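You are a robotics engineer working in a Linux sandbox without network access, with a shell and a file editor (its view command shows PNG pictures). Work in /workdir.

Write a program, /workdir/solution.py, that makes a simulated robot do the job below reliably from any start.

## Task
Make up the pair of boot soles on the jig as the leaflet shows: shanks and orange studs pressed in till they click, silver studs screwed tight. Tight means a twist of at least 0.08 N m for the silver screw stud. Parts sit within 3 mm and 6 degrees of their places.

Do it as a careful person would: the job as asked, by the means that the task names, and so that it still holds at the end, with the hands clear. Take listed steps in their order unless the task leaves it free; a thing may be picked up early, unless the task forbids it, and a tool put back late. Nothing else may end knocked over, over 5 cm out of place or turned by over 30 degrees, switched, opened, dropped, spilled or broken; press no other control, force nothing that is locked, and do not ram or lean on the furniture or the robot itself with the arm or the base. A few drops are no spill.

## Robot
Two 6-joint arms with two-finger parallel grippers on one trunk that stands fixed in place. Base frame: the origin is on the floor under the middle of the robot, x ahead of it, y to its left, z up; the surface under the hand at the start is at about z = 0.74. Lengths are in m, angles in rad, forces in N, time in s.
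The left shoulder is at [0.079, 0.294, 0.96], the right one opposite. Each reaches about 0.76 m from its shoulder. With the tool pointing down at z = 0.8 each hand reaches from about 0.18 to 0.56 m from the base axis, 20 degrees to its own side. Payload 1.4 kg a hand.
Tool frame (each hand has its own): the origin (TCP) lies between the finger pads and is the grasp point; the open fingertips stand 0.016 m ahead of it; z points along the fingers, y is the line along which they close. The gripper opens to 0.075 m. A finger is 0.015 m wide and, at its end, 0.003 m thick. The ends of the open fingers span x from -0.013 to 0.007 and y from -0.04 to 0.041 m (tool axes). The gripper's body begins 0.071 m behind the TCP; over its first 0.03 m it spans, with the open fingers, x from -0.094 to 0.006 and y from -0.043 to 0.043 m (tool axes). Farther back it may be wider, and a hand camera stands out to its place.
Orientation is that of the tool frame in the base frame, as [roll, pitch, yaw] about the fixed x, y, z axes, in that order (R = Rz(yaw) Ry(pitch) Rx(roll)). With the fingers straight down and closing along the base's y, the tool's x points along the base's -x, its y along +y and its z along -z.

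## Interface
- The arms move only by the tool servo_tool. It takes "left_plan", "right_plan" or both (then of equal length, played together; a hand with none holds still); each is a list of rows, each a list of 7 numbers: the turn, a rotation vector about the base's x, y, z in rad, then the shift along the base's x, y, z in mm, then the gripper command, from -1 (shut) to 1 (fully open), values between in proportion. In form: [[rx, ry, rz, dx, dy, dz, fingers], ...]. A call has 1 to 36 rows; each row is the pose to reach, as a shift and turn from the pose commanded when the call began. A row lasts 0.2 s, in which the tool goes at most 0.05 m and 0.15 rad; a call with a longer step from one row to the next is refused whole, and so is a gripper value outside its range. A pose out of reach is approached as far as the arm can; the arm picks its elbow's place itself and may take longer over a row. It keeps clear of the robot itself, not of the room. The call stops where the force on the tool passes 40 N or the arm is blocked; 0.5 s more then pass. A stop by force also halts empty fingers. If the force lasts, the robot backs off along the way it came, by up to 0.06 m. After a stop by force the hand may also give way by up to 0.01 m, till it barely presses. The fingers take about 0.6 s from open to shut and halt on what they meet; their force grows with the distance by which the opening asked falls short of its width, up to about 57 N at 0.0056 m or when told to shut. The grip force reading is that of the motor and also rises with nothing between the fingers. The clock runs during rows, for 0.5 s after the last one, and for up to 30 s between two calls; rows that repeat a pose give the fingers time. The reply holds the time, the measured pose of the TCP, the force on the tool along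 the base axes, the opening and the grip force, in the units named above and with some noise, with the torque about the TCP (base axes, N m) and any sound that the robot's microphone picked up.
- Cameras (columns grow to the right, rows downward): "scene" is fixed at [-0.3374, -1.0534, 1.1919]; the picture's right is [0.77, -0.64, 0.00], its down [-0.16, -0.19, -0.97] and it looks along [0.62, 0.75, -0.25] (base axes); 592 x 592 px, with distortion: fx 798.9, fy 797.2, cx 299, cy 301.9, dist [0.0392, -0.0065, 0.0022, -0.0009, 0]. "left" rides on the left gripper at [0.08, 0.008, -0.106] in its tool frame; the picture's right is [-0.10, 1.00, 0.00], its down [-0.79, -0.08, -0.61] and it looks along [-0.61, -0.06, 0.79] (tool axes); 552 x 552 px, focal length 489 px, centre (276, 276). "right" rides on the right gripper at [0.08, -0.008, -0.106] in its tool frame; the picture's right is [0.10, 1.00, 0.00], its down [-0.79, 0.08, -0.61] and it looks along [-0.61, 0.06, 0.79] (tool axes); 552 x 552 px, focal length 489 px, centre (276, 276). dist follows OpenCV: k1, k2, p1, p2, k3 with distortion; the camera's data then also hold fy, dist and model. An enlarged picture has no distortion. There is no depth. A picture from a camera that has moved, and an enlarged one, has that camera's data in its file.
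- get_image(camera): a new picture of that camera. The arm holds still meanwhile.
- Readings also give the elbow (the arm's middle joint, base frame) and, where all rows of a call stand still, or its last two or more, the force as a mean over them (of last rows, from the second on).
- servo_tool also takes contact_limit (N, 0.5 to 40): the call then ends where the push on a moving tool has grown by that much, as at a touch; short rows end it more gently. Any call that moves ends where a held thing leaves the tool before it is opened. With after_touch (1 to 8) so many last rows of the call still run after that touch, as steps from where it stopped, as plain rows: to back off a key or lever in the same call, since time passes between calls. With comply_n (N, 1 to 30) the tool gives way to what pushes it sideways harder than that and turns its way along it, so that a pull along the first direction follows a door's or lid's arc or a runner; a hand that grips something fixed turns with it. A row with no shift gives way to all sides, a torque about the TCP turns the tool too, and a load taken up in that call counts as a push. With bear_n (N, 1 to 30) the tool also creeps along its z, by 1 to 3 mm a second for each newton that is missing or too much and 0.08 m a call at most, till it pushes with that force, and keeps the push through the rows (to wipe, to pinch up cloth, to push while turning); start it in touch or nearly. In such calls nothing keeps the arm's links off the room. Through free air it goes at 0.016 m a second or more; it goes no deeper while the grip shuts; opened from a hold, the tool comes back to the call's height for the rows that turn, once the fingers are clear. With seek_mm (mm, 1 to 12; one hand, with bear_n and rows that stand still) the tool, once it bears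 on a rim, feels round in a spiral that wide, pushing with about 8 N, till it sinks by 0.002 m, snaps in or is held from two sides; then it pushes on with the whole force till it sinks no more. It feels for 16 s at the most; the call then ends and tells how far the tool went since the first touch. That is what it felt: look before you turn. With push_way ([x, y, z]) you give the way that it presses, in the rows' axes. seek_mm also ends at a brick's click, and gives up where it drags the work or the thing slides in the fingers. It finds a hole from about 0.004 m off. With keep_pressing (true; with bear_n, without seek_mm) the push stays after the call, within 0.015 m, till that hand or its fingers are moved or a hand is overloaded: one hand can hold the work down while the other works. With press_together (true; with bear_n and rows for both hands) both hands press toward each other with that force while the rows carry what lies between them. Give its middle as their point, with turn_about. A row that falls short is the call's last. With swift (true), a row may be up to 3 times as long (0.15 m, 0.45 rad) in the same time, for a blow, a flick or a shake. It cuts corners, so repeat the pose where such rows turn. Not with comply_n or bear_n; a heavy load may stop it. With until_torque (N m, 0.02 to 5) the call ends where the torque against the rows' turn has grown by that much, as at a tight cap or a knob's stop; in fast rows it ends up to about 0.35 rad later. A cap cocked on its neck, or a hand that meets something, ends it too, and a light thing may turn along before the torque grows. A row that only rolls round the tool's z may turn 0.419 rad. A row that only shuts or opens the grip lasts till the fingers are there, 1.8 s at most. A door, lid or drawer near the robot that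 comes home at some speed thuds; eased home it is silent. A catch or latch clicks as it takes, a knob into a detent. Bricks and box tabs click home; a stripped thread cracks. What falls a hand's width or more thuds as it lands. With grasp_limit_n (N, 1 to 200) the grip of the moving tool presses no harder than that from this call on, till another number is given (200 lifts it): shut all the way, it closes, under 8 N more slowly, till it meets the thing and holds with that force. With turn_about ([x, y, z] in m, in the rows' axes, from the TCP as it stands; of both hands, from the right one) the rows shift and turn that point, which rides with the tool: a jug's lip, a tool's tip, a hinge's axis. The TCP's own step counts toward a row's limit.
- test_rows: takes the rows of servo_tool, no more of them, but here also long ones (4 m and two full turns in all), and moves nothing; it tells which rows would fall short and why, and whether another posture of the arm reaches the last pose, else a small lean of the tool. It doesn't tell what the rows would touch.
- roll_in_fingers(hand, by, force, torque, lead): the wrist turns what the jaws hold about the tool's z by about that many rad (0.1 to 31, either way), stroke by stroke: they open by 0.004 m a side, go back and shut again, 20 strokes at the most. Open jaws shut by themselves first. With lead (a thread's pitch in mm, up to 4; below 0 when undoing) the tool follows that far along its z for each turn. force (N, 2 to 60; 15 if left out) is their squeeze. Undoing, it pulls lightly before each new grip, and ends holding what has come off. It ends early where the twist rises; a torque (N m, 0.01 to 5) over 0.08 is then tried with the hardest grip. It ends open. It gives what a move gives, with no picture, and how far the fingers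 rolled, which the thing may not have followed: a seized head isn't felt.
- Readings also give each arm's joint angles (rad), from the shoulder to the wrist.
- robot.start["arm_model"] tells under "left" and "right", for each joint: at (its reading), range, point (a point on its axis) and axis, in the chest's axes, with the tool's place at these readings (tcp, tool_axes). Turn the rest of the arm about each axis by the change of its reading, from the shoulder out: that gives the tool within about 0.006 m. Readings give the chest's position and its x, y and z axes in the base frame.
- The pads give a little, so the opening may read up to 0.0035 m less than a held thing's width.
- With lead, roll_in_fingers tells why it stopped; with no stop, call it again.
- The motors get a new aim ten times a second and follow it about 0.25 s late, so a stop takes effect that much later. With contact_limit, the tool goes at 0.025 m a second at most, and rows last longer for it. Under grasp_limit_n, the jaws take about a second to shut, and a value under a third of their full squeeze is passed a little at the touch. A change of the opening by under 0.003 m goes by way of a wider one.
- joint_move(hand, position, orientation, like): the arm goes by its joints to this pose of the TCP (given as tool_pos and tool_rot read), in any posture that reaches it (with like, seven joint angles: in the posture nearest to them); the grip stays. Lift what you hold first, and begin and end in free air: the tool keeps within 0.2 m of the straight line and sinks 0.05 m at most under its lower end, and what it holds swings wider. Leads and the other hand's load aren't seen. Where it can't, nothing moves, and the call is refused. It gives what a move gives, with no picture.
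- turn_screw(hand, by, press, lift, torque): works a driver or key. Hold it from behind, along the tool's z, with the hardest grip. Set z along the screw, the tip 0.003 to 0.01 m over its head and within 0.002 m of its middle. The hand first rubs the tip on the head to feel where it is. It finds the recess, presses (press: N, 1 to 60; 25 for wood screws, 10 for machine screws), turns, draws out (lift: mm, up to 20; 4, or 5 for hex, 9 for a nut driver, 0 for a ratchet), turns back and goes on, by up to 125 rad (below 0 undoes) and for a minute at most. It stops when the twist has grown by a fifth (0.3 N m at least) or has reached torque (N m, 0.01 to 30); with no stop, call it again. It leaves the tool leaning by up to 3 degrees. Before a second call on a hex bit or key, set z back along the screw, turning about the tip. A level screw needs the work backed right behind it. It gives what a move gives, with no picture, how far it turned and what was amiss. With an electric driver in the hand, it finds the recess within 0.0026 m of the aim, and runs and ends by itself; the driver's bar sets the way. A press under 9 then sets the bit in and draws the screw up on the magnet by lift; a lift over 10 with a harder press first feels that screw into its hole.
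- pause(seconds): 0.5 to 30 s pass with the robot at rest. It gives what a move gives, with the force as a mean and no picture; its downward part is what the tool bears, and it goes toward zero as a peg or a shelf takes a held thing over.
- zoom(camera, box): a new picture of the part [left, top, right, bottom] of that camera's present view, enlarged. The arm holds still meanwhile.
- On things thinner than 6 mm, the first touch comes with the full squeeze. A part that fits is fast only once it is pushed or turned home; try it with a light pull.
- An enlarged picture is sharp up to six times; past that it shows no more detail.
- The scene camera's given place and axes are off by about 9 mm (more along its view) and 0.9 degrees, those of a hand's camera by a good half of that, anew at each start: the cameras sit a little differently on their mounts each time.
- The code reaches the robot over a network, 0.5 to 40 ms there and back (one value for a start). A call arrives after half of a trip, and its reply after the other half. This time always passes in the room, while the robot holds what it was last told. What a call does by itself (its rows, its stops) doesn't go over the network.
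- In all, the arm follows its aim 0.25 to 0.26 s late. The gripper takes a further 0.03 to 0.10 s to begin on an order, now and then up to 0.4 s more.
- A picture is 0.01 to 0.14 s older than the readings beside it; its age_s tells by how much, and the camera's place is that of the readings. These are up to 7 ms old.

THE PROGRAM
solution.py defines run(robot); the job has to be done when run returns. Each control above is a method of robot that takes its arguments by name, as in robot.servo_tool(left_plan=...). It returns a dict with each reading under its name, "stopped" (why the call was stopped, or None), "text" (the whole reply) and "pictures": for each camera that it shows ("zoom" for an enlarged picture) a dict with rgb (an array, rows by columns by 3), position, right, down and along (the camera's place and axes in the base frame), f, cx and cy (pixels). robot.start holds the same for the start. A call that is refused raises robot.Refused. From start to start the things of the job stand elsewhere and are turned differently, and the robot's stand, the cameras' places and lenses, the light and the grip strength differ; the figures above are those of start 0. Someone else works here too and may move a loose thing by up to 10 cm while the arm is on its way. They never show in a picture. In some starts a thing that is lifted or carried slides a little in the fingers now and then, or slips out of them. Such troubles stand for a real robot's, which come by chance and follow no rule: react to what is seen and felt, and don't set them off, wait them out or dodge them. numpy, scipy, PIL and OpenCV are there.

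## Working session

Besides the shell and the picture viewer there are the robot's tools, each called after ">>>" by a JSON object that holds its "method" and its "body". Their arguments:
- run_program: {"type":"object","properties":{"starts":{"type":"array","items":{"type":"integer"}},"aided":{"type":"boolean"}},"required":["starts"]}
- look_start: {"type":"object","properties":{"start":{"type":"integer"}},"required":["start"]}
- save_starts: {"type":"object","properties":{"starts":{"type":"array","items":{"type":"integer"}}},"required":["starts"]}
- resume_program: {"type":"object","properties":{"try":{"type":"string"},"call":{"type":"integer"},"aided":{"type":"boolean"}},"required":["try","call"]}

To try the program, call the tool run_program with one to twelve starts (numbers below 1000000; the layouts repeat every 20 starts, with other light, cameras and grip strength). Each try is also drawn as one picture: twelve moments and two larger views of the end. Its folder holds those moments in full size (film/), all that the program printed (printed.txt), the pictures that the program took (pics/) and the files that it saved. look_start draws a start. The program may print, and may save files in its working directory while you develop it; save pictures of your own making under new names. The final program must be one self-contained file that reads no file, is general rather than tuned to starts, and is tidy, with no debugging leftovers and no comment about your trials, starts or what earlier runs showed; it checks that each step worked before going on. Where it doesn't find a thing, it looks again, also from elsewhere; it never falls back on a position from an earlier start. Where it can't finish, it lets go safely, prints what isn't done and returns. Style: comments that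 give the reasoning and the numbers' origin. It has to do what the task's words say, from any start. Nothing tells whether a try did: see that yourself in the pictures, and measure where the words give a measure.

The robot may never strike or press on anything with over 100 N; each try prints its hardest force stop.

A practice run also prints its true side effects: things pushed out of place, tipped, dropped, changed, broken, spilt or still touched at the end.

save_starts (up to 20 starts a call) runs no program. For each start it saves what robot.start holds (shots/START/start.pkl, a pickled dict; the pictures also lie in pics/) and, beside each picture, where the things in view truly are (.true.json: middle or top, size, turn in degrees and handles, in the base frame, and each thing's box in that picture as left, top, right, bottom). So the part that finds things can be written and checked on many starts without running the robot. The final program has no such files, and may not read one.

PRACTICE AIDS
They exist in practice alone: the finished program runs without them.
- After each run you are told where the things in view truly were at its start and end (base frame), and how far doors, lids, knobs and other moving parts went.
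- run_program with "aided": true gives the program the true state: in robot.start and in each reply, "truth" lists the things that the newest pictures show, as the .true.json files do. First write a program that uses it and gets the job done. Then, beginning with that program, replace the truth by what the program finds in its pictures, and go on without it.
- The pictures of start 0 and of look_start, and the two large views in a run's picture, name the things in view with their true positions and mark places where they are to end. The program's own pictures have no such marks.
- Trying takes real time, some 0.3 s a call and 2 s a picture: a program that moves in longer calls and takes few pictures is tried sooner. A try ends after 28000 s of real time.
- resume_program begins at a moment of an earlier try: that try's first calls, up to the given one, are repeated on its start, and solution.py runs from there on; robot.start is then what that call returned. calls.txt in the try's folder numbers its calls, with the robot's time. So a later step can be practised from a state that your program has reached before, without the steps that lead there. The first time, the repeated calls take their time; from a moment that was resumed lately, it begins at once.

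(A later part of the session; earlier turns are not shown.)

```bash
cd /workdir && cat src/c_vision.py
```

```text
# ---------------------------------------------------------------- pictures

class View:
    """One picture, the camera's pose as the arm believes it, and what hides the scene in it."""

    def __init__(self, picture, camera):
        self.picture, self.rgb = picture, np.asarray(picture["rgb"])
        self.f = picture["f"]
        self.centre = np.array([picture["cx"], picture["cy"]], float)
        self.camera = camera
        self.hidden = np.zeros(self.rgb.shape[:2], np.uint8)
        self.channels = {}

    def channel(self, name):
        """Ratios of colours, as logarithms: they change little with the light."""
        if name not in self.channels:
            colour = np.log(self.rgb.astype(np.float32) + 12)
            r, g, b = colour.transpose(2, 0, 1)
            self.channels[name] = np.ascontiguousarray({
                "blue": b - r, "orange": r - g, "yellow": g - b, "grey": b - g, "red": r, "deep": b,
                "dark": -np.maximum(r, b), "ink": -(r + g + b) / 3, "colour": colour}[name])
        return self.channels[name]

    def project(self, T, P):
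        Q = at(inv(self.camera) @ T, P)
        return Q[..., :2] / np.maximum(Q[..., 2:], 5 * MM) * self.f + self.centre

    def sample(self, image, uv, outside=np.nan):
        m = (uv - 0.5).astype(np.float32).reshape(len(uv), -1, 2)
        values = cv2.remap(image, m, None, cv2.INTER_LINEAR, borderValue=(outside,) * 3)
        return values.reshape(uv.shape[:-1] + image.shape[2:])

    def sees(self, uv):
        return self.sample(self.hidden, uv, 255) == 0

    def hide(self, T, P, convex=True, margin=3):
        """Marks the pixels that a body covers."""
        uv = np.round(self.project(T, P)).astype(np.int32)
        uv = cv2.convexHull(uv) if convex else uv
        cv2.fillPoly(self.hidden, [uv], 255)
        cv2.polylines(self.hidden, [uv], True, 255, 2 * margin + 1)

    def ground(self, uv, z):
        """Where a pixel's ray meets the level z."""
        ray = self.camera[:3, :3] @ np.r_[(np.asarray(uv) - self.centre) / self.f, 1]
        return self.camera[:3, 3] + ray * (z - self.camera[2, 3]) / min(ray[2], -1e-3)

    def plan(self, image, z, area, cell):
        """An image laid out on the level z as seen from above; nan where it is not seen."""
        x, y = np.meshgrid(np.arange(*area[0], cell), np.arange(*area[1], cell))
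        uv = self.project(np.eye(4), np.stack([x, y, np.full(x.shape, z)], -1))
        return np.where(self.sees(uv), self.sample(image, uv), np.nan)


class Marks:
    """Points on a thing's contours, with the contour's direction D at each.

    Kind "edge": the channel is higher on the left of D, seen from the camera; kind "line": it is
    higher on a stripe `width` wide; kind "step": the colour changes in any way. Less contrast than `least` does not count."""

    def __init__(self, P, D, channel, kind, least, width=0.0):
        self.P, self.D, self.channel, self.kind, self.least, self.width = P, D, channel, kind, least, width

    def placed(self, T):
        return Marks(at(T, self.P), self.D @ T[:3, :3].T, self.channel, self.kind, self.least, self.width)

    def only(self, keep):
        return Marks(self.P[keep], self.D[keep], self.channel, self.kind, self.least, self.width)

    def beside(self, view, T, body):
        """Those marks that lie outside a convex body's silhouette."""
        hull = cv2.convexHull(view.project(T, body).astype(np.float32))
        return self.only(np.array([cv2.pointPolygonTest(hull, (float(u), float(v)), True) < -1
                                   for u, v in view.project(T, self.P)], bool))

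    def lay(self, view, T):
        """The points in sight, their pixels, and the contour's outward normals there."""
        uv = view.project(T, self.P)
        t = view.project(T, self.P + self.D * 0.1 * MM) - uv
        n = np.c_[-t[:, 1], t[:, 0]] / np.maximum(norm(t, axis=1), 1e-9)[:, None]
        ok = view.sees(uv) if len(uv) else np.zeros(0, bool)
        return self.P[ok], uv[ok], n[ok]

    def contrast(self, view, uv, n, blur):
        """How well the picture shows this kind of contour at these pixels."""
        key = (self.channel, blur)
        if key not in view.channels:
            view.channels[key] = cv2.GaussianBlur(view.channel(self.channel), (0, 0), blur)
        image = view.channels[key]
        gap = 2.5 * blur + self.width * view.f / 0.4 if self.kind == "line" else 1.5 * blur
        inner, outer = view.sample(image, uv - gap * n), view.sample(image, uv + gap * n)
        c = inner - outer
        if self.kind == "line":
            c = view.sample(image, uv) - (inner + outer) / 2 - abs(c) / 4
        elif self.kind == "step":
            c = norm(c, axis=-1)
        return np.nan_to_num(c) / self.least * view.sees(uv)

    def trace(self, view, uv, n, reach):
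        """Along each normal, the offset in pixels of the best contour, and whether there is one."""
        s = np.arange(-reach - 0.5, reach + 0.6, 0.5)
        c = self.contrast(view, uv[:, None] + n[:, None] * s[:, None], n[:, None], 0.8)
        peak = (c[:, 1:-1] >= c[:, :-2]) & (c[:, 1:-1] > c[:, 2:])
        i = 1 + np.argmax(peak * c[:, 1:-1] * (1 - 0.5 * (s[1:-1] / reach) ** 2), 1)
        rows = np.arange(len(c))
        a, b, d = c[rows, i - 1], c[rows, i], c[rows, i + 1]
        offset = s[i] + 0.25 * (a - d) / np.minimum(a - 2 * b + d, -1e-6)
        return offset, (b > 1) & peak[rows, i - 1]


class Fit:
    """A thing's pose from its contours in a view, held near a guess.

    `marks(view, T)` lists the contours; `slack` is how far the guess may be off, as three shifts
    along and three turns about the thing's own axes through `pivot`. Afterwards T is the pose and
    share the part of the contour in sight that was met.

    Blur makes every edge show up to a pixel inside or outside its place. On a part 60 pixels wide
    that would pass for 4 mm of depth, so each kind of edge has its swell as a further unknown."""

    def __init__(self, view, marks, guess, slack, pivot=(0, 0, 0), search=14):
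        self.view, self.marks, self.guess, self.pivot = view, marks, guess, np.asarray(pivot, float)
        swells = [0.7 if m.kind == "edge" else 0.3 if m.kind == "step" else 0.05 for m in marks(view, guess)]
        self.slack = np.r_[slack, swells]
        self.x = np.zeros(len(self.slack))
        self.share, self.count, self.doubt = 0.0, 0, self.slack
        if search > 4:
            self.slide(search)
        for reach in [r for r in (16, 11, 7) if r < search * 0.6] + [5, 3.5, 2.5, 2]:
            self.refine(reach)
        self.T = self.moved(self.x)

    def moved(self, x):
        return self.guess @ pose(x[:3]) @ about(self.pivot, x[3:6])

    def laid(self):
        """For each kind of contour in sight: it, its points, their pixels and normals, and its number."""
        T = self.moved(self.x)
        found = [(m, *m.lay(self.view, T)) for m in self.marks(self.view, T)]
        return [(*f, np.full(len(f[1]), k)) for k, f in enumerate(found) if len(f[1])]

    def slide(self, search):
        """Slides the whole pattern over the picture first, so that no contour takes its neighbour's place."""
        laid = self.laid()
        if not laid:
            return
        step = max(1.0, search / 12)
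        g = np.arange(-12, 13) * step
        shifts = np.stack(np.meshgrid(g, g), -1).reshape(-1, 2)
        score = sum(np.clip(m.contrast(self.view, uv[:, None] + shifts, n[:, None], step), 0, 2).sum(0)
                    for m, _, uv, n, _ in laid)
        best = shifts[np.argmax(score * (1 - 0.15 * (norm(shifts, axis=1) / search) ** 2))]
        P, uv, n, kind = (np.concatenate([f[k] for f in laid]) for k in (1, 2, 3, 4))
        self.solve(P, uv + best, n, kind, 3 * step)

    def refine(self, reach):
        laid = self.laid()
        if not laid:
            return
        traced = [m.trace(self.view, uv, n, reach) for m, _, uv, n, _ in laid]
        P, uv, n, kind = (np.concatenate([f[k] for f in laid]) for k in (1, 2, 3, 4))
        offset, ok = (np.concatenate([t[k] for t in traced]) for k in (0, 1))
        miss = self.solve(P[ok], (uv + n * offset[:, None])[ok], n[ok], kind[ok], reach / 3.5)
        self.count = int((abs(miss) < 1.2).sum())
        self.share = self.count / len(P)

    def solve(self, P, uv, n, kind, scale):
        """Gauss-Newton steps in which a point counts the less the farther it is off."""
        def misses(x):
            return ((self.view.project(self.moved(x), P) - uv) * n).sum(1) + x[6:][kind]
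        for _ in range(5):
            r = misses(self.x)
            J = np.c_[np.stack([(misses(self.x + d) - r) / 1e-6 for d in np.eye(6, len(self.x)) * 1e-6], 1),
                      np.eye(len(self.x) - 6)[kind]]
            w = 1 / (1 + (r / scale) ** 2) / (2 * scale) ** 2
            H = J.T @ (J * w[:, None]) + np.diag(self.slack ** -2.0)
            self.x = self.x - np.linalg.solve(H, J.T @ (w * r) + self.x / self.slack ** 2)
        self.doubt = np.sqrt(np.diag(inv(H)))
        return misses(self.x)


def slack(shift, lift, lean, turn):
    """Room for a fit: level and upright shifts in mm, lean and turn in degrees."""
    return [shift * MM, shift * MM, lift * MM, lean * DEG, lean * DEG, turn * DEG]


def rim(view, T, body, channel, least, kind="edge", step=2.5):
    """Marks on the silhouette of a convex body, `step` pixels apart."""
    uv = view.project(T, body).astype(np.float32)
    order = cv2.convexHull(uv, clockwise=True, returnPoints=False)[:, 0]
    run = np.r_[0, np.cumsum(norm(np.roll(uv[order], -1, 0) - uv[order], axis=1))]
    s = np.arange(step / 2, run[-1], max(step, run[-1] / 250))
    i = np.searchsorted(run, s) - 1
    a, d = body[order[i]], body[np.roll(order, -1)[i]] - body[order[i]]
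    return Marks(a + d * ((s - run[i]) / np.diff(run)[i])[:, None], d / norm(d, axis=1)[:, None],
                 channel, kind, least)


def rounds(centres, radius, step):
    parts = [along(circle(radius, c[2], 96, c), step) for c in centres]
    return np.vstack([p[0] for p in parts]), np.vstack([p[1] for p in parts])


def sole_marks(side):
    """The painted rings, the holes' mouths and the top face's edge."""
    studs = on_sole(side, ORANGE_HOLES + SILVER_HOLES)
    rings = Marks(*rounds(studs, RING_RADIUS, 1.5 * MM), "red", "line", 0.1, 1 * MM)
    mouths = [rounds(on_sole(side, PIN_HOLES), 3.9 * MM, 1.5 * MM), rounds(studs, 3.1 * MM, 1.5 * MM),
              rounds(on_sole(side, SHANK_HOLES), 2.8 * MM, 1.5 * MM)]
    holes = Marks(np.vstack([m[0] for m in mouths]), -np.vstack([m[1] for m in mouths]), "deep", "edge", 0.2)
    P, D = along(sole_outline(side), 3 * MM)

    def marks(view, T, floor=None):
        # Where the side wall shows, the edge is a step to darker blue; elsewhere to another colour.
        wall = (np.cross(D, UP) * (at(inv(T), view.camera[:3, 3]) - P)).sum(1) > 0
        return [rings, holes, Marks(P[wall], D[wall], "deep", "edge", 0.12),
                Marks(P[~wall], D[~wall], "blue", "edge", 0.25)]
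    return marks


def silver_marks(view, T, floor=None):
    """The steel mirrors what is round it, so any change of colour counts: on the hexagon's
    edges that face the camera, and on the cone's outline."""
    eye = at(inv(T), view.camera[:3, 3])
    P, D = along(HEXAGON, 0.8 * MM)
    foot = Marks(P, D, "colour", "step", 0.12)
    facing = (np.cross(D, UP) * (eye - P)).sum(1) > 0
    shoulder = foot.placed(pose(UP * HEXAGON_HEIGHT))
    return [foot.only(facing), shoulder.only(facing), shoulder.only(~facing).beside(view, T, SILVER_CONE),
            rim(view, T, SILVER_CONE, "colour", 0.12, "step")]


def pegged_marks(body, channel, least, pegs):
    """The outline of a body and, as far as they show over the level `floor`, of its pegs."""
    def marks(view, T, floor=np.inf):
        found = [rim(view, T, body, channel, least)]
        for place, length in pegs:
            peg = lathe([(2.8, 0), (2.8, 1.3 - length / MM), (1.5, -length / MM)]) + place
            found[0] = found[0].beside(view, T, peg)
            side = rim(view, T, peg, channel, least).beside(view, T, body)
            found.append(side.only(at(T, side.P)[:, 2] > floor))
        return found
    return marks


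def bar_marks(view, T, floor=None):
    P, D = rounds([(x, 0, BAR_BODY[:, 2].max()) for x in (-PIN_Y, PIN_Y)], 3.9 * MM, 1 * MM)
    return [rim(view, T, BAR_BODY, "yellow", 0.15), Marks(P, -D, "red", "edge", 0.15)]


def print_marks(side):
    """The outline of a sole, printed on the jig."""
    return Marks(*along(sole_outline(side), 3 * MM), "ink", "line", 0.025, 0.5 * MM).placed(
        pose([0, SIDES[side] * PIN_Y, 0]))


def plate_sides():
    P, D = along(PLATE, 4 * MM)
    return Marks(P, D, "grey", "edge", 0.08).only(abs(D[:, 0]) > 0.5)


def sight_jig(view):
    """First the grey plate, which faces the robot give or take; then its edges; then the print."""
    T = find_shape(view, view.channel("grey") > -0.22, PLATE, JIG_Z, np.arange(-40, 41, 4) * DEG)
    edges = Marks(*along(PLATE, 4 * MM), "grey", "edge", 0.08)
    T = Fit(view, lambda *_: [edges], T, slack(15, 12, 4, 4), MIDDLE, 36).T
    prints = [print_marks(side) for side in SIDES]
    fit = Fit(view, lambda *_: prints, T, slack(8, 8, 3, 3), MIDDLE, 24)
    return fit if good(fit, 200, 0.7) else None


def finger_points(opening, sign):
    return (FINGER + [0, opening / 2, 0]) * [1, sign, 1]


def finger_marks(opening):
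    parts = []
    for sign in (1, -1):
        F = finger_points(opening, sign)
        for a, b, n in zip(F, F[1:], (14, 14, 4, 8, 16)):
            t = np.linspace(0.3, 0.6, n) if n == 4 else np.linspace(0.1, 0.85, n)
            parts.append((a + t[:, None] * (b - a), np.tile(sign * (b - a) / norm(b - a), (n, 1))))
    return Marks(np.vstack([p[0] for p in parts]), np.vstack([p[1] for p in parts]), "dark", "edge", 0.15)


def hide_gripper(view, T, opening, margin=3):
    for sign in (1, -1):
        F = finger_points(opening, sign)
        root = np.array([[8 * MM, sign * (opening / 2 + 30 * MM), -66 * MM], [8 * MM, sign * opening / 2, -66 * MM],
                         [-75 * MM, sign * (opening / 2 + 2 * MM), -66 * MM]])
        pad = F[3] - UP * 27 * MM
        view.hide(T, np.vstack([F[1:5], pad, F[4] + (F[5] - F[4]) * 0.48]), margin=margin)
        view.hide(T, np.vstack([F[:2], pad, F[4] + (F[5] - F[4]) * 0.48, root]), margin=margin)
    view.hide(T, np.array([[x, y, z] for x, z in ((6, -54), (20, -85)) for y in (-90, 90)]) * MM)


def find_shape(view, mask, outline, z, yaws):
    """The pose at which a level outline best covers a colour mask and leaves its surroundings free."""
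    cell, size, found = 2 * MM, 100, []
    plan = np.nan_to_num(view.plan(mask.astype(np.float32) * 2 - 1, z, BENCH, cell)).astype(np.float32)
    for yaw in yaws:
        corners = np.round(((outline - MIDDLE) @ rot(UP * yaw).T)[:, :2] / cell + size).astype(np.int32)
        pattern = np.zeros((2 * size + 1,) * 2, np.float32)
        cv2.polylines(pattern, [corners], True, -0.7, 9)
        cv2.fillPoly(pattern, [corners], 1)
        _, score, _, (i, j) = cv2.minMaxLoc(cv2.filter2D(plan, -1, pattern, borderType=cv2.BORDER_CONSTANT))
        found.append((score, BENCH[0][0] + i * cell, BENCH[1][0] + j * cell, z, yaw))
    return flat(*max(found)[1:]) @ pose(-MIDDLE)


def find_bodies(view, mask, body, z, yaws=(0.0,)):
    """Poses, on the level z, at which a convex body's silhouette covers a blob of the mask."""
    mask = cv2.morphologyEx((mask & (view.hidden == 0)).astype(np.uint8), cv2.MORPH_OPEN, np.ones((3, 3)))
    count, labels, stats, centres = cv2.connectedComponentsWithStats(mask)
    found = []
    for k in np.flatnonzero(stats[1:, cv2.CC_STAT_AREA] > 60) + 1:
        x, y, _ = view.ground(centres[k] + 0.5, z + body[:, 2].max() / 2)
        blob, best = labels == k, (0, None)
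        for yaw in yaws:
            drawn = np.zeros_like(mask)
            uv = view.project(flat(x, y, z, yaw), body) - 0.5
            cv2.fillPoly(drawn, [cv2.convexHull(np.round(uv).astype(np.int32))], 1)
            drawn = (drawn > 0) & (view.hidden == 0)
            best = max(best, ((drawn & blob).sum() / (drawn | blob).sum(), flat(x, y, z, yaw)), key=lambda b: b[0])
        if best[0] > 0.5:
            found.append(best[1])
    return found


def good(fit, count, share=0.6):
    return fit.count >= count and fit.share >= share


class Part:
    """A kind of loose part: its shape and looks, and how the fingers may take it.

    It is gripped across its x axis, at `waist`, where it is `width` wide, and looks the same again
    after a turn by `period`. `pins` lists where it meets what it is put on, as (point, height over
    its seat at which they meet). A part that stands free may be gripped askew by one of `skews`,
    since the closing fingers turn it; one that stands in holes by fingers that lean by `rolls`."""

    waist, middle = np.eye(4), np.zeros(3)
    skews = rolls = (0,)
    least_tilt = 25
    pegged = True
    sure = 0.75         # the share of its contours that a true fit meets
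    top = 0.0           # height of its origin over the ground

    def __init__(self, name, body, width, period, pins, mask, marks, **more):
        self.name, self.body, self.width, self.period = name, body, width * MM, period * DEG
        self.pins, self.mask, self.marks = pins, mask, marks
        self.entered = 2 * MM
        self.__dict__.update(more)

    def hide(self, view, T):
        view.hide(T, self.body)

    def settled(self, T):
        """A measured pose, made level on the board or the table if it is nearly that."""
        for z in (BOARD_Z + self.top, TABLE_Z + self.top):
            if abs(at(T, self.middle)[2] - z) < 4 * MM and lean_of(T) < 2 * DEG:
                return flat(*T[:2, 3], z, yaw_of(T))
        return T

    def find(self, view):
        guesses = find_bodies(view, self.mask(view), self.body, BOARD_Z, np.arange(0, self.period, 6 * DEG))
        fits = [Fit(view, self.marks, T, slack(4, 0.5, 0.1, 5), search=8) for T in guesses]
        return [fit.T for fit in fits if good(fit, 20, 0.5)]


class Sole(Part):
    """Gripped at its waist, whose sides are parallel but run 3 degrees askew."""

    def __init__(self, side):
        self.outline, self.side = sole_outline(side), side
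        super().__init__(
            side + " sole", np.vstack([self.outline, self.outline - UP * SOLE_THICK]), 51, 360,
            list(zip(on_sole(side, PIN_HOLES), (HEEL_PIN, TOE_PIN))), lambda view: view.channel("blue") > 0.35, sole_marks(side), middle=MIDDLE, skews=(0, 10, 20),
            waist=pose(on_sole(side, (34, -3.8)) - UP * SOLE_THICK, rot(UP * SIDES[side] * 3 * DEG)),
            least_tilt=28, top=SOLE_THICK, pegged=False)

    def hide(self, view, T):
        for z in (0, -SOLE_THICK / 2, -SOLE_THICK):
            view.hide(T, self.outline + UP * z, convex=False)

    def sight(self, view):
        T = find_shape(view, self.mask(view), self.outline, BOARD_Z + SOLE_THICK, np.arange(-90, 90, 4) * DEG)
        fit = Fit(view, self.marks, T, slack(15, 12, 4, 4), MIDDLE, 28)
        return fit if good(fit, 300, 0.7) else None

    def find(self, view):
        fit = self.sight(view)
        return [fit.T] if fit else []


def above_ground(view, channel):
    """A channel less its middle value in the picture, which is the wood's."""
    return view.channel(channel) - np.median(view.channel(channel)[view.hidden == 0])


# The masks' limits lie about halfway between the wood and the part.
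SOLES = {side: Sole(side) for side in SIDES}
BAR = Part("clamp bar", BAR_BODY, 18, 180, [(np.array([x, 0, 0]), HEEL_PIN - SOLE_THICK) for x in (-PIN_Y, PIN_Y)],
           lambda v: (v.channel("yellow") > 0.75) & (v.channel("orange") < 0.5), bar_marks,
           skews=range(0, 55, 3), pegged=False)
SHANK_PEGS = [(np.array([x * MM, 0, 0]), PEG_LENGTH) for x in (-20, 20)]
SHANK = Part("shank", SHANK_BODY, 13.4, 180, SHANK_PEGS, lambda v: above_ground(v, "dark") > 0.7,
             pegged_marks(SHANK_BODY, "dark", 0.2, SHANK_PEGS), rolls=range(0, 18, 2))
ORANGE_PEG = [(np.zeros(3), ORANGE_PEG_LENGTH)]
ORANGE = Part("orange stud", ORANGE_BODY, 15, 6, ORANGE_PEG, lambda v: v.channel("orange") > 0.55,
              pegged_marks(ORANGE_BODY, "orange", 0.12, ORANGE_PEG), sure=0.6)
# The TCP lies 44 mm beside the wrist's axis and 185 mm below its middle. Leaning by 13 degrees
# puts the wrist right over the stud, so that it does the screwing nearly alone.
SILVER = Part("silver stud", SILVER_BODY, 15, 60, [(np.zeros(3), PEG_LENGTH)],
              lambda v: (above_ground(v, "grey") > 0.07) & (above_ground(v, "dark") < 0.9), silver_marks,
              least_tilt=13, entered=0.6 * MM, sure=0.6)
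```

```bash
cd /workdir && cat src/d_joints.py src/e_arm.py
```

```text
# ---------------------------------------------------------------- the arms

class Joints:
    """One arm's kinematics, from the model that the robot gives."""

    USED = [0, 1, 3, 4, 5, 6]       # the third of the seven joints is a dummy
    # Straighter than this the elbow gains under 10 mm of reach, and the robot's own solver balks.
    STRAIGHTEST = 0.6

    def __init__(self, model, chest):
        self.home = np.array(model["at"])[self.USED]
        self.low, self.high = (np.array(model["range"])[self.USED] + [0.04, -0.04]).T
        self.low[2] = self.STRAIGHTEST
        self.points = at(chest, model["point"])[self.USED]
        axes = np.array(model["axis"])[self.USED] @ chest[:3, :3].T
        self.axes = axes / norm(axes, axis=1)[:, None]
        self.tool = chest @ pose(model["tcp"], squared(np.array(model["tool_axes"]).T))

    def forward(self, q):
        """The tool's pose, and how it shifts and turns with each joint."""
        T, axes, points = np.eye(4), [], []
        for axis, point, angle in zip(self.axes, self.points, q - self.home):
            axes.append(T[:3, :3] @ axis)
            points.append(at(T, point))
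            T = T @ about(point, axis * angle)
        T = T @ self.tool
        return T, np.vstack([np.cross(axes, T[:3, 3] - points).T, np.transpose(axes)])

    def place(self, q):
        return self.forward(q)[0]

    def solve(self, T, q, limits=True):
        """Joint angles for a pose, starting from q. Out of reach, the lean gives way before the place."""
        weight = np.array([1, 1, 1, 0.1, 0.1, 0.1])
        low, high = (self.low, self.high) if limits else (-np.inf, np.inf)
        for _ in range(40):
            now, J = self.forward(q)
            e, J = weight * gap(now, T), weight[:, None] * J
            step = np.linalg.solve(J.T @ J + 1e-6 * np.eye(6), J.T @ e)
            free = ~((q <= low) & (step < 0) | (q >= high) & (step > 0))
            step = np.linalg.solve((J * free).T @ (J * free) + 1e-6 * np.eye(6), (J * free).T @ e)
            q = np.clip(q + step * min(1, 0.3 / max(abs(step).max(), 1e-9)), low, high)
            if abs(step).max() < 1e-4:
                break
        return q


def camera_pose(picture):
    return pose(picture["position"], squared(np.array([picture[k] for k in ("right", "down", "along")]).T))


class Arm:
    """One arm with its camera. `read` is the tool's pose as the motors tell it, T as it truly is."""

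    # What the readings do not show, and how large it may be: an offset in each joint, the droop
    # of the three pitch joints at full reach, and a lean of the whole arm.
    ERROR_SPREAD = np.array([1.5, 1.5, 1.5, 2, 2.5, 2.5, 1, 1, 1, 1, 1.5]) * DEG
    # The first joint has some 3 mm of play and the others stick. Coming down at this slant, always
    # outward and round the same way, leaves every joint in the same state at each arrival.
    SLANT = 0.3
    STIFFNESS = np.array([80, 80, 80, 13, 11, 11])      # N m per rad: torque readings over the joints' lag
    TRAVEL_Z = TABLE_Z + 0.085      # of the TCP: fingers and load clear the pins by 25 mm or more

    def __init__(self, robot, side):
        start = robot.start
        self.robot, self.side, self.sign = robot, side, SIDES[side]
        chest = pose(start["chest position"], squared(np.transpose(start["chest axes"])))
        self.joints = Joints(start["arm_model"][side], chest)
        self.errors = np.zeros(len(self.ERROR_SPREAD))
        self.note(start)
        self.sent = self.rest = self.read
        self.grip, self.clicked = 1.0, False
        self.lead = np.zeros(6)     # by how much a command must lead the tool at the foot of the slant
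        self.mount = inv(self.read) @ camera_pose(start["pictures"][side])

    def note(self, reply):
        self.reply = reply
        self.opening = reply[self.side + "_grip_width"]
        self.read = pose(reply[self.side + "_tool_pos"],
                         Rotation.from_euler("xyz", reply[self.side + "_tool_rot"]).as_matrix())
        self.q = self.joints.solve(self.read, np.array(reply[self.side + "_joint angles"])[Joints.USED], False)

    @property
    def T(self):
        return self.truly(self.q, self.errors)

    def truly(self, q, errors):
        lever = -self.joints.forward(q)[1][2, 1:4] / 0.4
        T = self.joints.place(q + errors[:6] + np.r_[0, errors[6:9] * lever, 0, 0])
        return about(self.joints.points[0], [*errors[9:], 0]) @ T

    def angles(self, T):
        """The joint readings at which the tool truly has this pose, or comes nearest to it."""
        q = self.joints.solve(T, self.joints.home)
        for _ in range(2):
            q = self.joints.solve(nudged(T, gap(self.truly(q, self.errors), self.joints.place(q))), q)
        return q

    def aim(self, T):
        return self.joints.place(self.angles(T))

    def reaches(self, T):
        """With 6 mm to spare, for what the next picture may add."""
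        T = pose(self.outward(T) * 6 * MM) @ T
        miss = gap(self.truly(self.angles(T), self.errors), T)
        return norm(miss[:3]) < 0.5 * MM and norm(miss[3:]) < 0.4 * DEG

    def bearing(self, T):
        """The heading from the shoulder to a pose."""
        x, y, _ = T[:3, 3] - self.joints.points[0]
        return np.arctan2(y, x)

    def outward(self, T):
        return rot(UP * self.bearing(T))[:, 0]

    def over(self, T, height):
        """The pose on the slanted way down to T."""
        return pose(rot(UP * self.bearing(T)) @ [-self.SLANT, self.sign * self.SLANT, 1] * height) @ T

    def send(self, poses, **options):
        """Plays commanded poses, one a row, and returns why the call stopped early, if it did."""
        for first in range(0, len(poses), 36):
            part = poses[first:first + 36]
            steps = [gap(self.sent, T) for T in part]
            rows = [[float(x) for x in (*s[3:], *s[:3] / MM, self.grip)] for s in steps]
            try:
                self.note(self.robot.servo_tool(**{self.side + "_plan": rows}, **options))
            except self.robot.Refused as refusal:
                raise Trouble(f"the {self.side} arm refused a move: {refusal}")
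            self.clicked |= "snap" in str(self.reply.get("heard"))
            self.sent = part[-1]
            if self.reply["stopped"]:
                self.sent = self.read
                return self.reply["stopped"]

    def play(self, poses):
        """Ends with two rows at rest, so that the readings hold for the next picture."""
        stopped = self.send(poses + poses[-1:] * 2)
        if stopped:
            raise Trouble(f"the {self.side} arm was stopped: {stopped}")

    @staticmethod
    def rows_for(start, end, pace):
        way = gap(start, end)
        return int(max(norm(way[:3]) / pace, norm(way[3:]) / 0.125)) + 1

    def line(self, start, end, pace):
        """Commanded poses along a straight line, all within reach."""
        n, poses, q = self.rows_for(start, end, pace), [], self.q
        for t in np.arange(1, n) / n:
            q = self.joints.solve(nudged(start, gap(start, end) * t), q)
            poses.append(self.joints.place(q))
        return poses + [end]

    def swing(self, start, end):
        """Commanded poses on the joints' own way, which never winds the wrist past its stops; kept from sagging."""
        a, b = (self.joints.solve(T, self.joints.home) for T in (start, end))
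        floor, fine = min(start[2, 3], end[2, 3]), []
        for q in np.linspace(a, b, 100):
            T = self.joints.place(q)
            fine.append(self.joints.place(self.joints.solve(raised(T, max(0, floor - T[2, 3])), q)))
        poses = [start]
        for T, following in zip(fine, fine[1:] + [end]):
            if self.rows_for(poses[-1], following, 45 * MM) > 1:
                poses += self.line(poses[-1], T, 45 * MM)
        return poses[1:] + self.line(poses[-1], end, 45 * MM)

    def go(self, T, opening=None):
        """Up, across and down the slant to T, to within the few millimetres that the arm trails."""
        def high(T):
            return self.aim(raised(T, max(0, self.TRAVEL_Z - T[2, 3])))
        lead, top, poses = self.over(T, 25 * MM), self.T, [self.sent]
        if top[2, 3] < self.TRAVEL_Z:       # slowly at first, while pegs or pins may still be in their holes
            top = raised(top, 22 * MM)
            poses += self.line(poses[-1], self.aim(top), 7 * MM)
        if opening is not None:             # only now, with the fingers clear of what they have let go
            self.send(poses[1:])
            self.set_jaws(opening)
            poses = [self.sent]
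        way = gap(top, lead)
        if norm(way[:2]) > 25 * MM or norm(way[3:]) > 15 * DEG:
            poses += self.line(poses[-1], high(top), 25 * MM)
            poses += self.swing(poses[-1], high(lead))
        poses += self.line(poses[-1], self.aim(lead), 25 * MM)
        self.play(poses[1:] + self.line(poses[-1], self.aim(T), 7 * MM))
        self.lead = gap(self.T, T)

    def land(self, T):
        """Backs off up the slant and comes down it anew, to rest at T, in the air. Returns the miss.

        Small corrections would be lost in the joints' friction or overshoot. A fresh approach with
        a corrected lead comes to rest within about 0.5 mm, and 1 mm in height."""
        poses = [self.sent]
        back = self.over(self.T, max(0, T[2, 3] + 12 * MM - self.T[2, 3]))
        for stop, pace in ((back, 12), (self.over(T, 17 * MM), 12), (self.over(T, 6 * MM), 7), (T, 3)):
            poses += self.line(poses[-1], self.reachable(nudged(self.aim(stop), self.lead)), pace * MM)
        self.rest = poses[-1]
        self.play(poses[1:])
        miss = gap(self.T, T)
        self.lead = self.lead + 0.6 * miss
        return miss[:3]

    def settle(self, T):
        """Lands again and again, until the miss is small."""
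        for _ in range(4):
            x, y, z = self.land(T)
            if np.hypot(x, y) < 1.3 * MM and abs(z) < 1 * MM:
                return

    def reachable(self, command):
        return self.joints.place(self.joints.solve(command, self.q))

    def creep(self, T):
        """Straight to a pose close by. The command keeps the lead that it has over the tool."""
        self.rest = self.reachable(nudged(self.sent, gap(self.T, T)))
        self.play(self.line(self.sent, self.rest, 3 * MM))

    def loaded(self, point, force):
        """The command that puts this force on a point, beyond what the command `rest` does.

        A command that simply lies lower would send so soft an arm skating outward. Instead each
        joint's command leads by just the torque that the force needs, over its stiffness."""
        torques = self.joints.forward(self.q)[1].T @ np.r_[force, np.cross(point - self.T[:3, 3], force)]
        return self.joints.place(self.joints.solve(self.rest, self.q, False) + torques / self.STIFFNESS)

    def press(self, point, force, stir=0.0):
        """Pushes down at a point. Friction alone can hold a part on a chamfer; a sideways force
        `stir` that goes once round lets it slip in."""
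        down, poses = -UP * force, [self.sent]
        ring = list(circle(stir, n=6) @ rot(UP * self.bearing(self.T)).T + down) if stir else []
        for load in [down] + ring + ring[:1] + [down] * bool(stir):
            poses += self.line(poses[-1], self.loaded(point, load), 15 * MM)
        return self.send(poses[1:] + poses[-1:] * 2)

    def fingertips(self):
        """Their lowest point."""
        tips = at(self.T, [CORNER * [a, 1, 1] + [0, b * self.opening / 2, 0] for a in (1, -1) for b in (1, -1)])
        return tips[np.argmin(tips[:, 2])]

    def twist(self):
        """The torque against a clockwise turn, seen from above."""
        return self.reply[self.side + "_ft_torque"][2]

    def set_jaws(self, width):
        """Takes effect with the next rows."""
        self.grip = float(np.clip(2 * width / FULL_OPENING - 1, -1, 1))

    def jaws(self, width):
        self.set_jaws(width)
        self.send([self.sent] * 3)

    def look(self):
        picture = self.robot.get_image(camera=self.side)["pictures"][self.side]
        view = View(picture, self.T @ self.mount)
        hide_gripper(view, self.T, self.opening)
        return view

    def find_mount(self, view):
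        """The camera's pose on the gripper, from the outline of the fingers in its picture."""
        bare, marks = View(view.picture, self.mount), finger_marks(self.opening)
        # The camera may sit 15 mm and a degree off its drawn place.
        fit = Fit(bare, lambda *_: [marks], np.eye(4), slack(6, 8, 0.35, 0.35), self.mount[:3, 3], search=48)
        return inv(fit.T) @ self.mount if fit.share > 0.7 else None

    def calibrate(self, sightings):
        """Finds the arm's errors from sightings (thing, its z, joint readings, its pose in the camera's
        frame): a thing lies level, and in one place from wherever it is seen."""
        n, things = len(self.errors), sorted({s[0] for s in sightings})
        spread = np.array([0.8 * MM, 0.8 * MM, 0.4 * MM, 0.2 * DEG, 0.2 * DEG, 0.2 * DEG])
        first = {k: self.truly(q, self.errors) @ self.mount @ seen for k, _, q, seen in sightings}

        def misses(x):
            places = dict(zip(things, x[n:].reshape(-1, 3)))
            return np.concatenate([x[:n] / self.ERROR_SPREAD] + [
                gap(flat(*places[k][:2], z, places[k][2]), self.truly(q, x[:n]) @ self.mount @ seen) / spread
                for k, z, q, seen in sightings])
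        x = np.concatenate([self.errors] + [[*first[k][:2, 3], yaw_of(first[k])] for k in things])
        x = least_squares(misses, x, loss="soft_l1", f_scale=3, xtol=1e-4, ftol=1e-4).x
        self.errors = x[:n]
```

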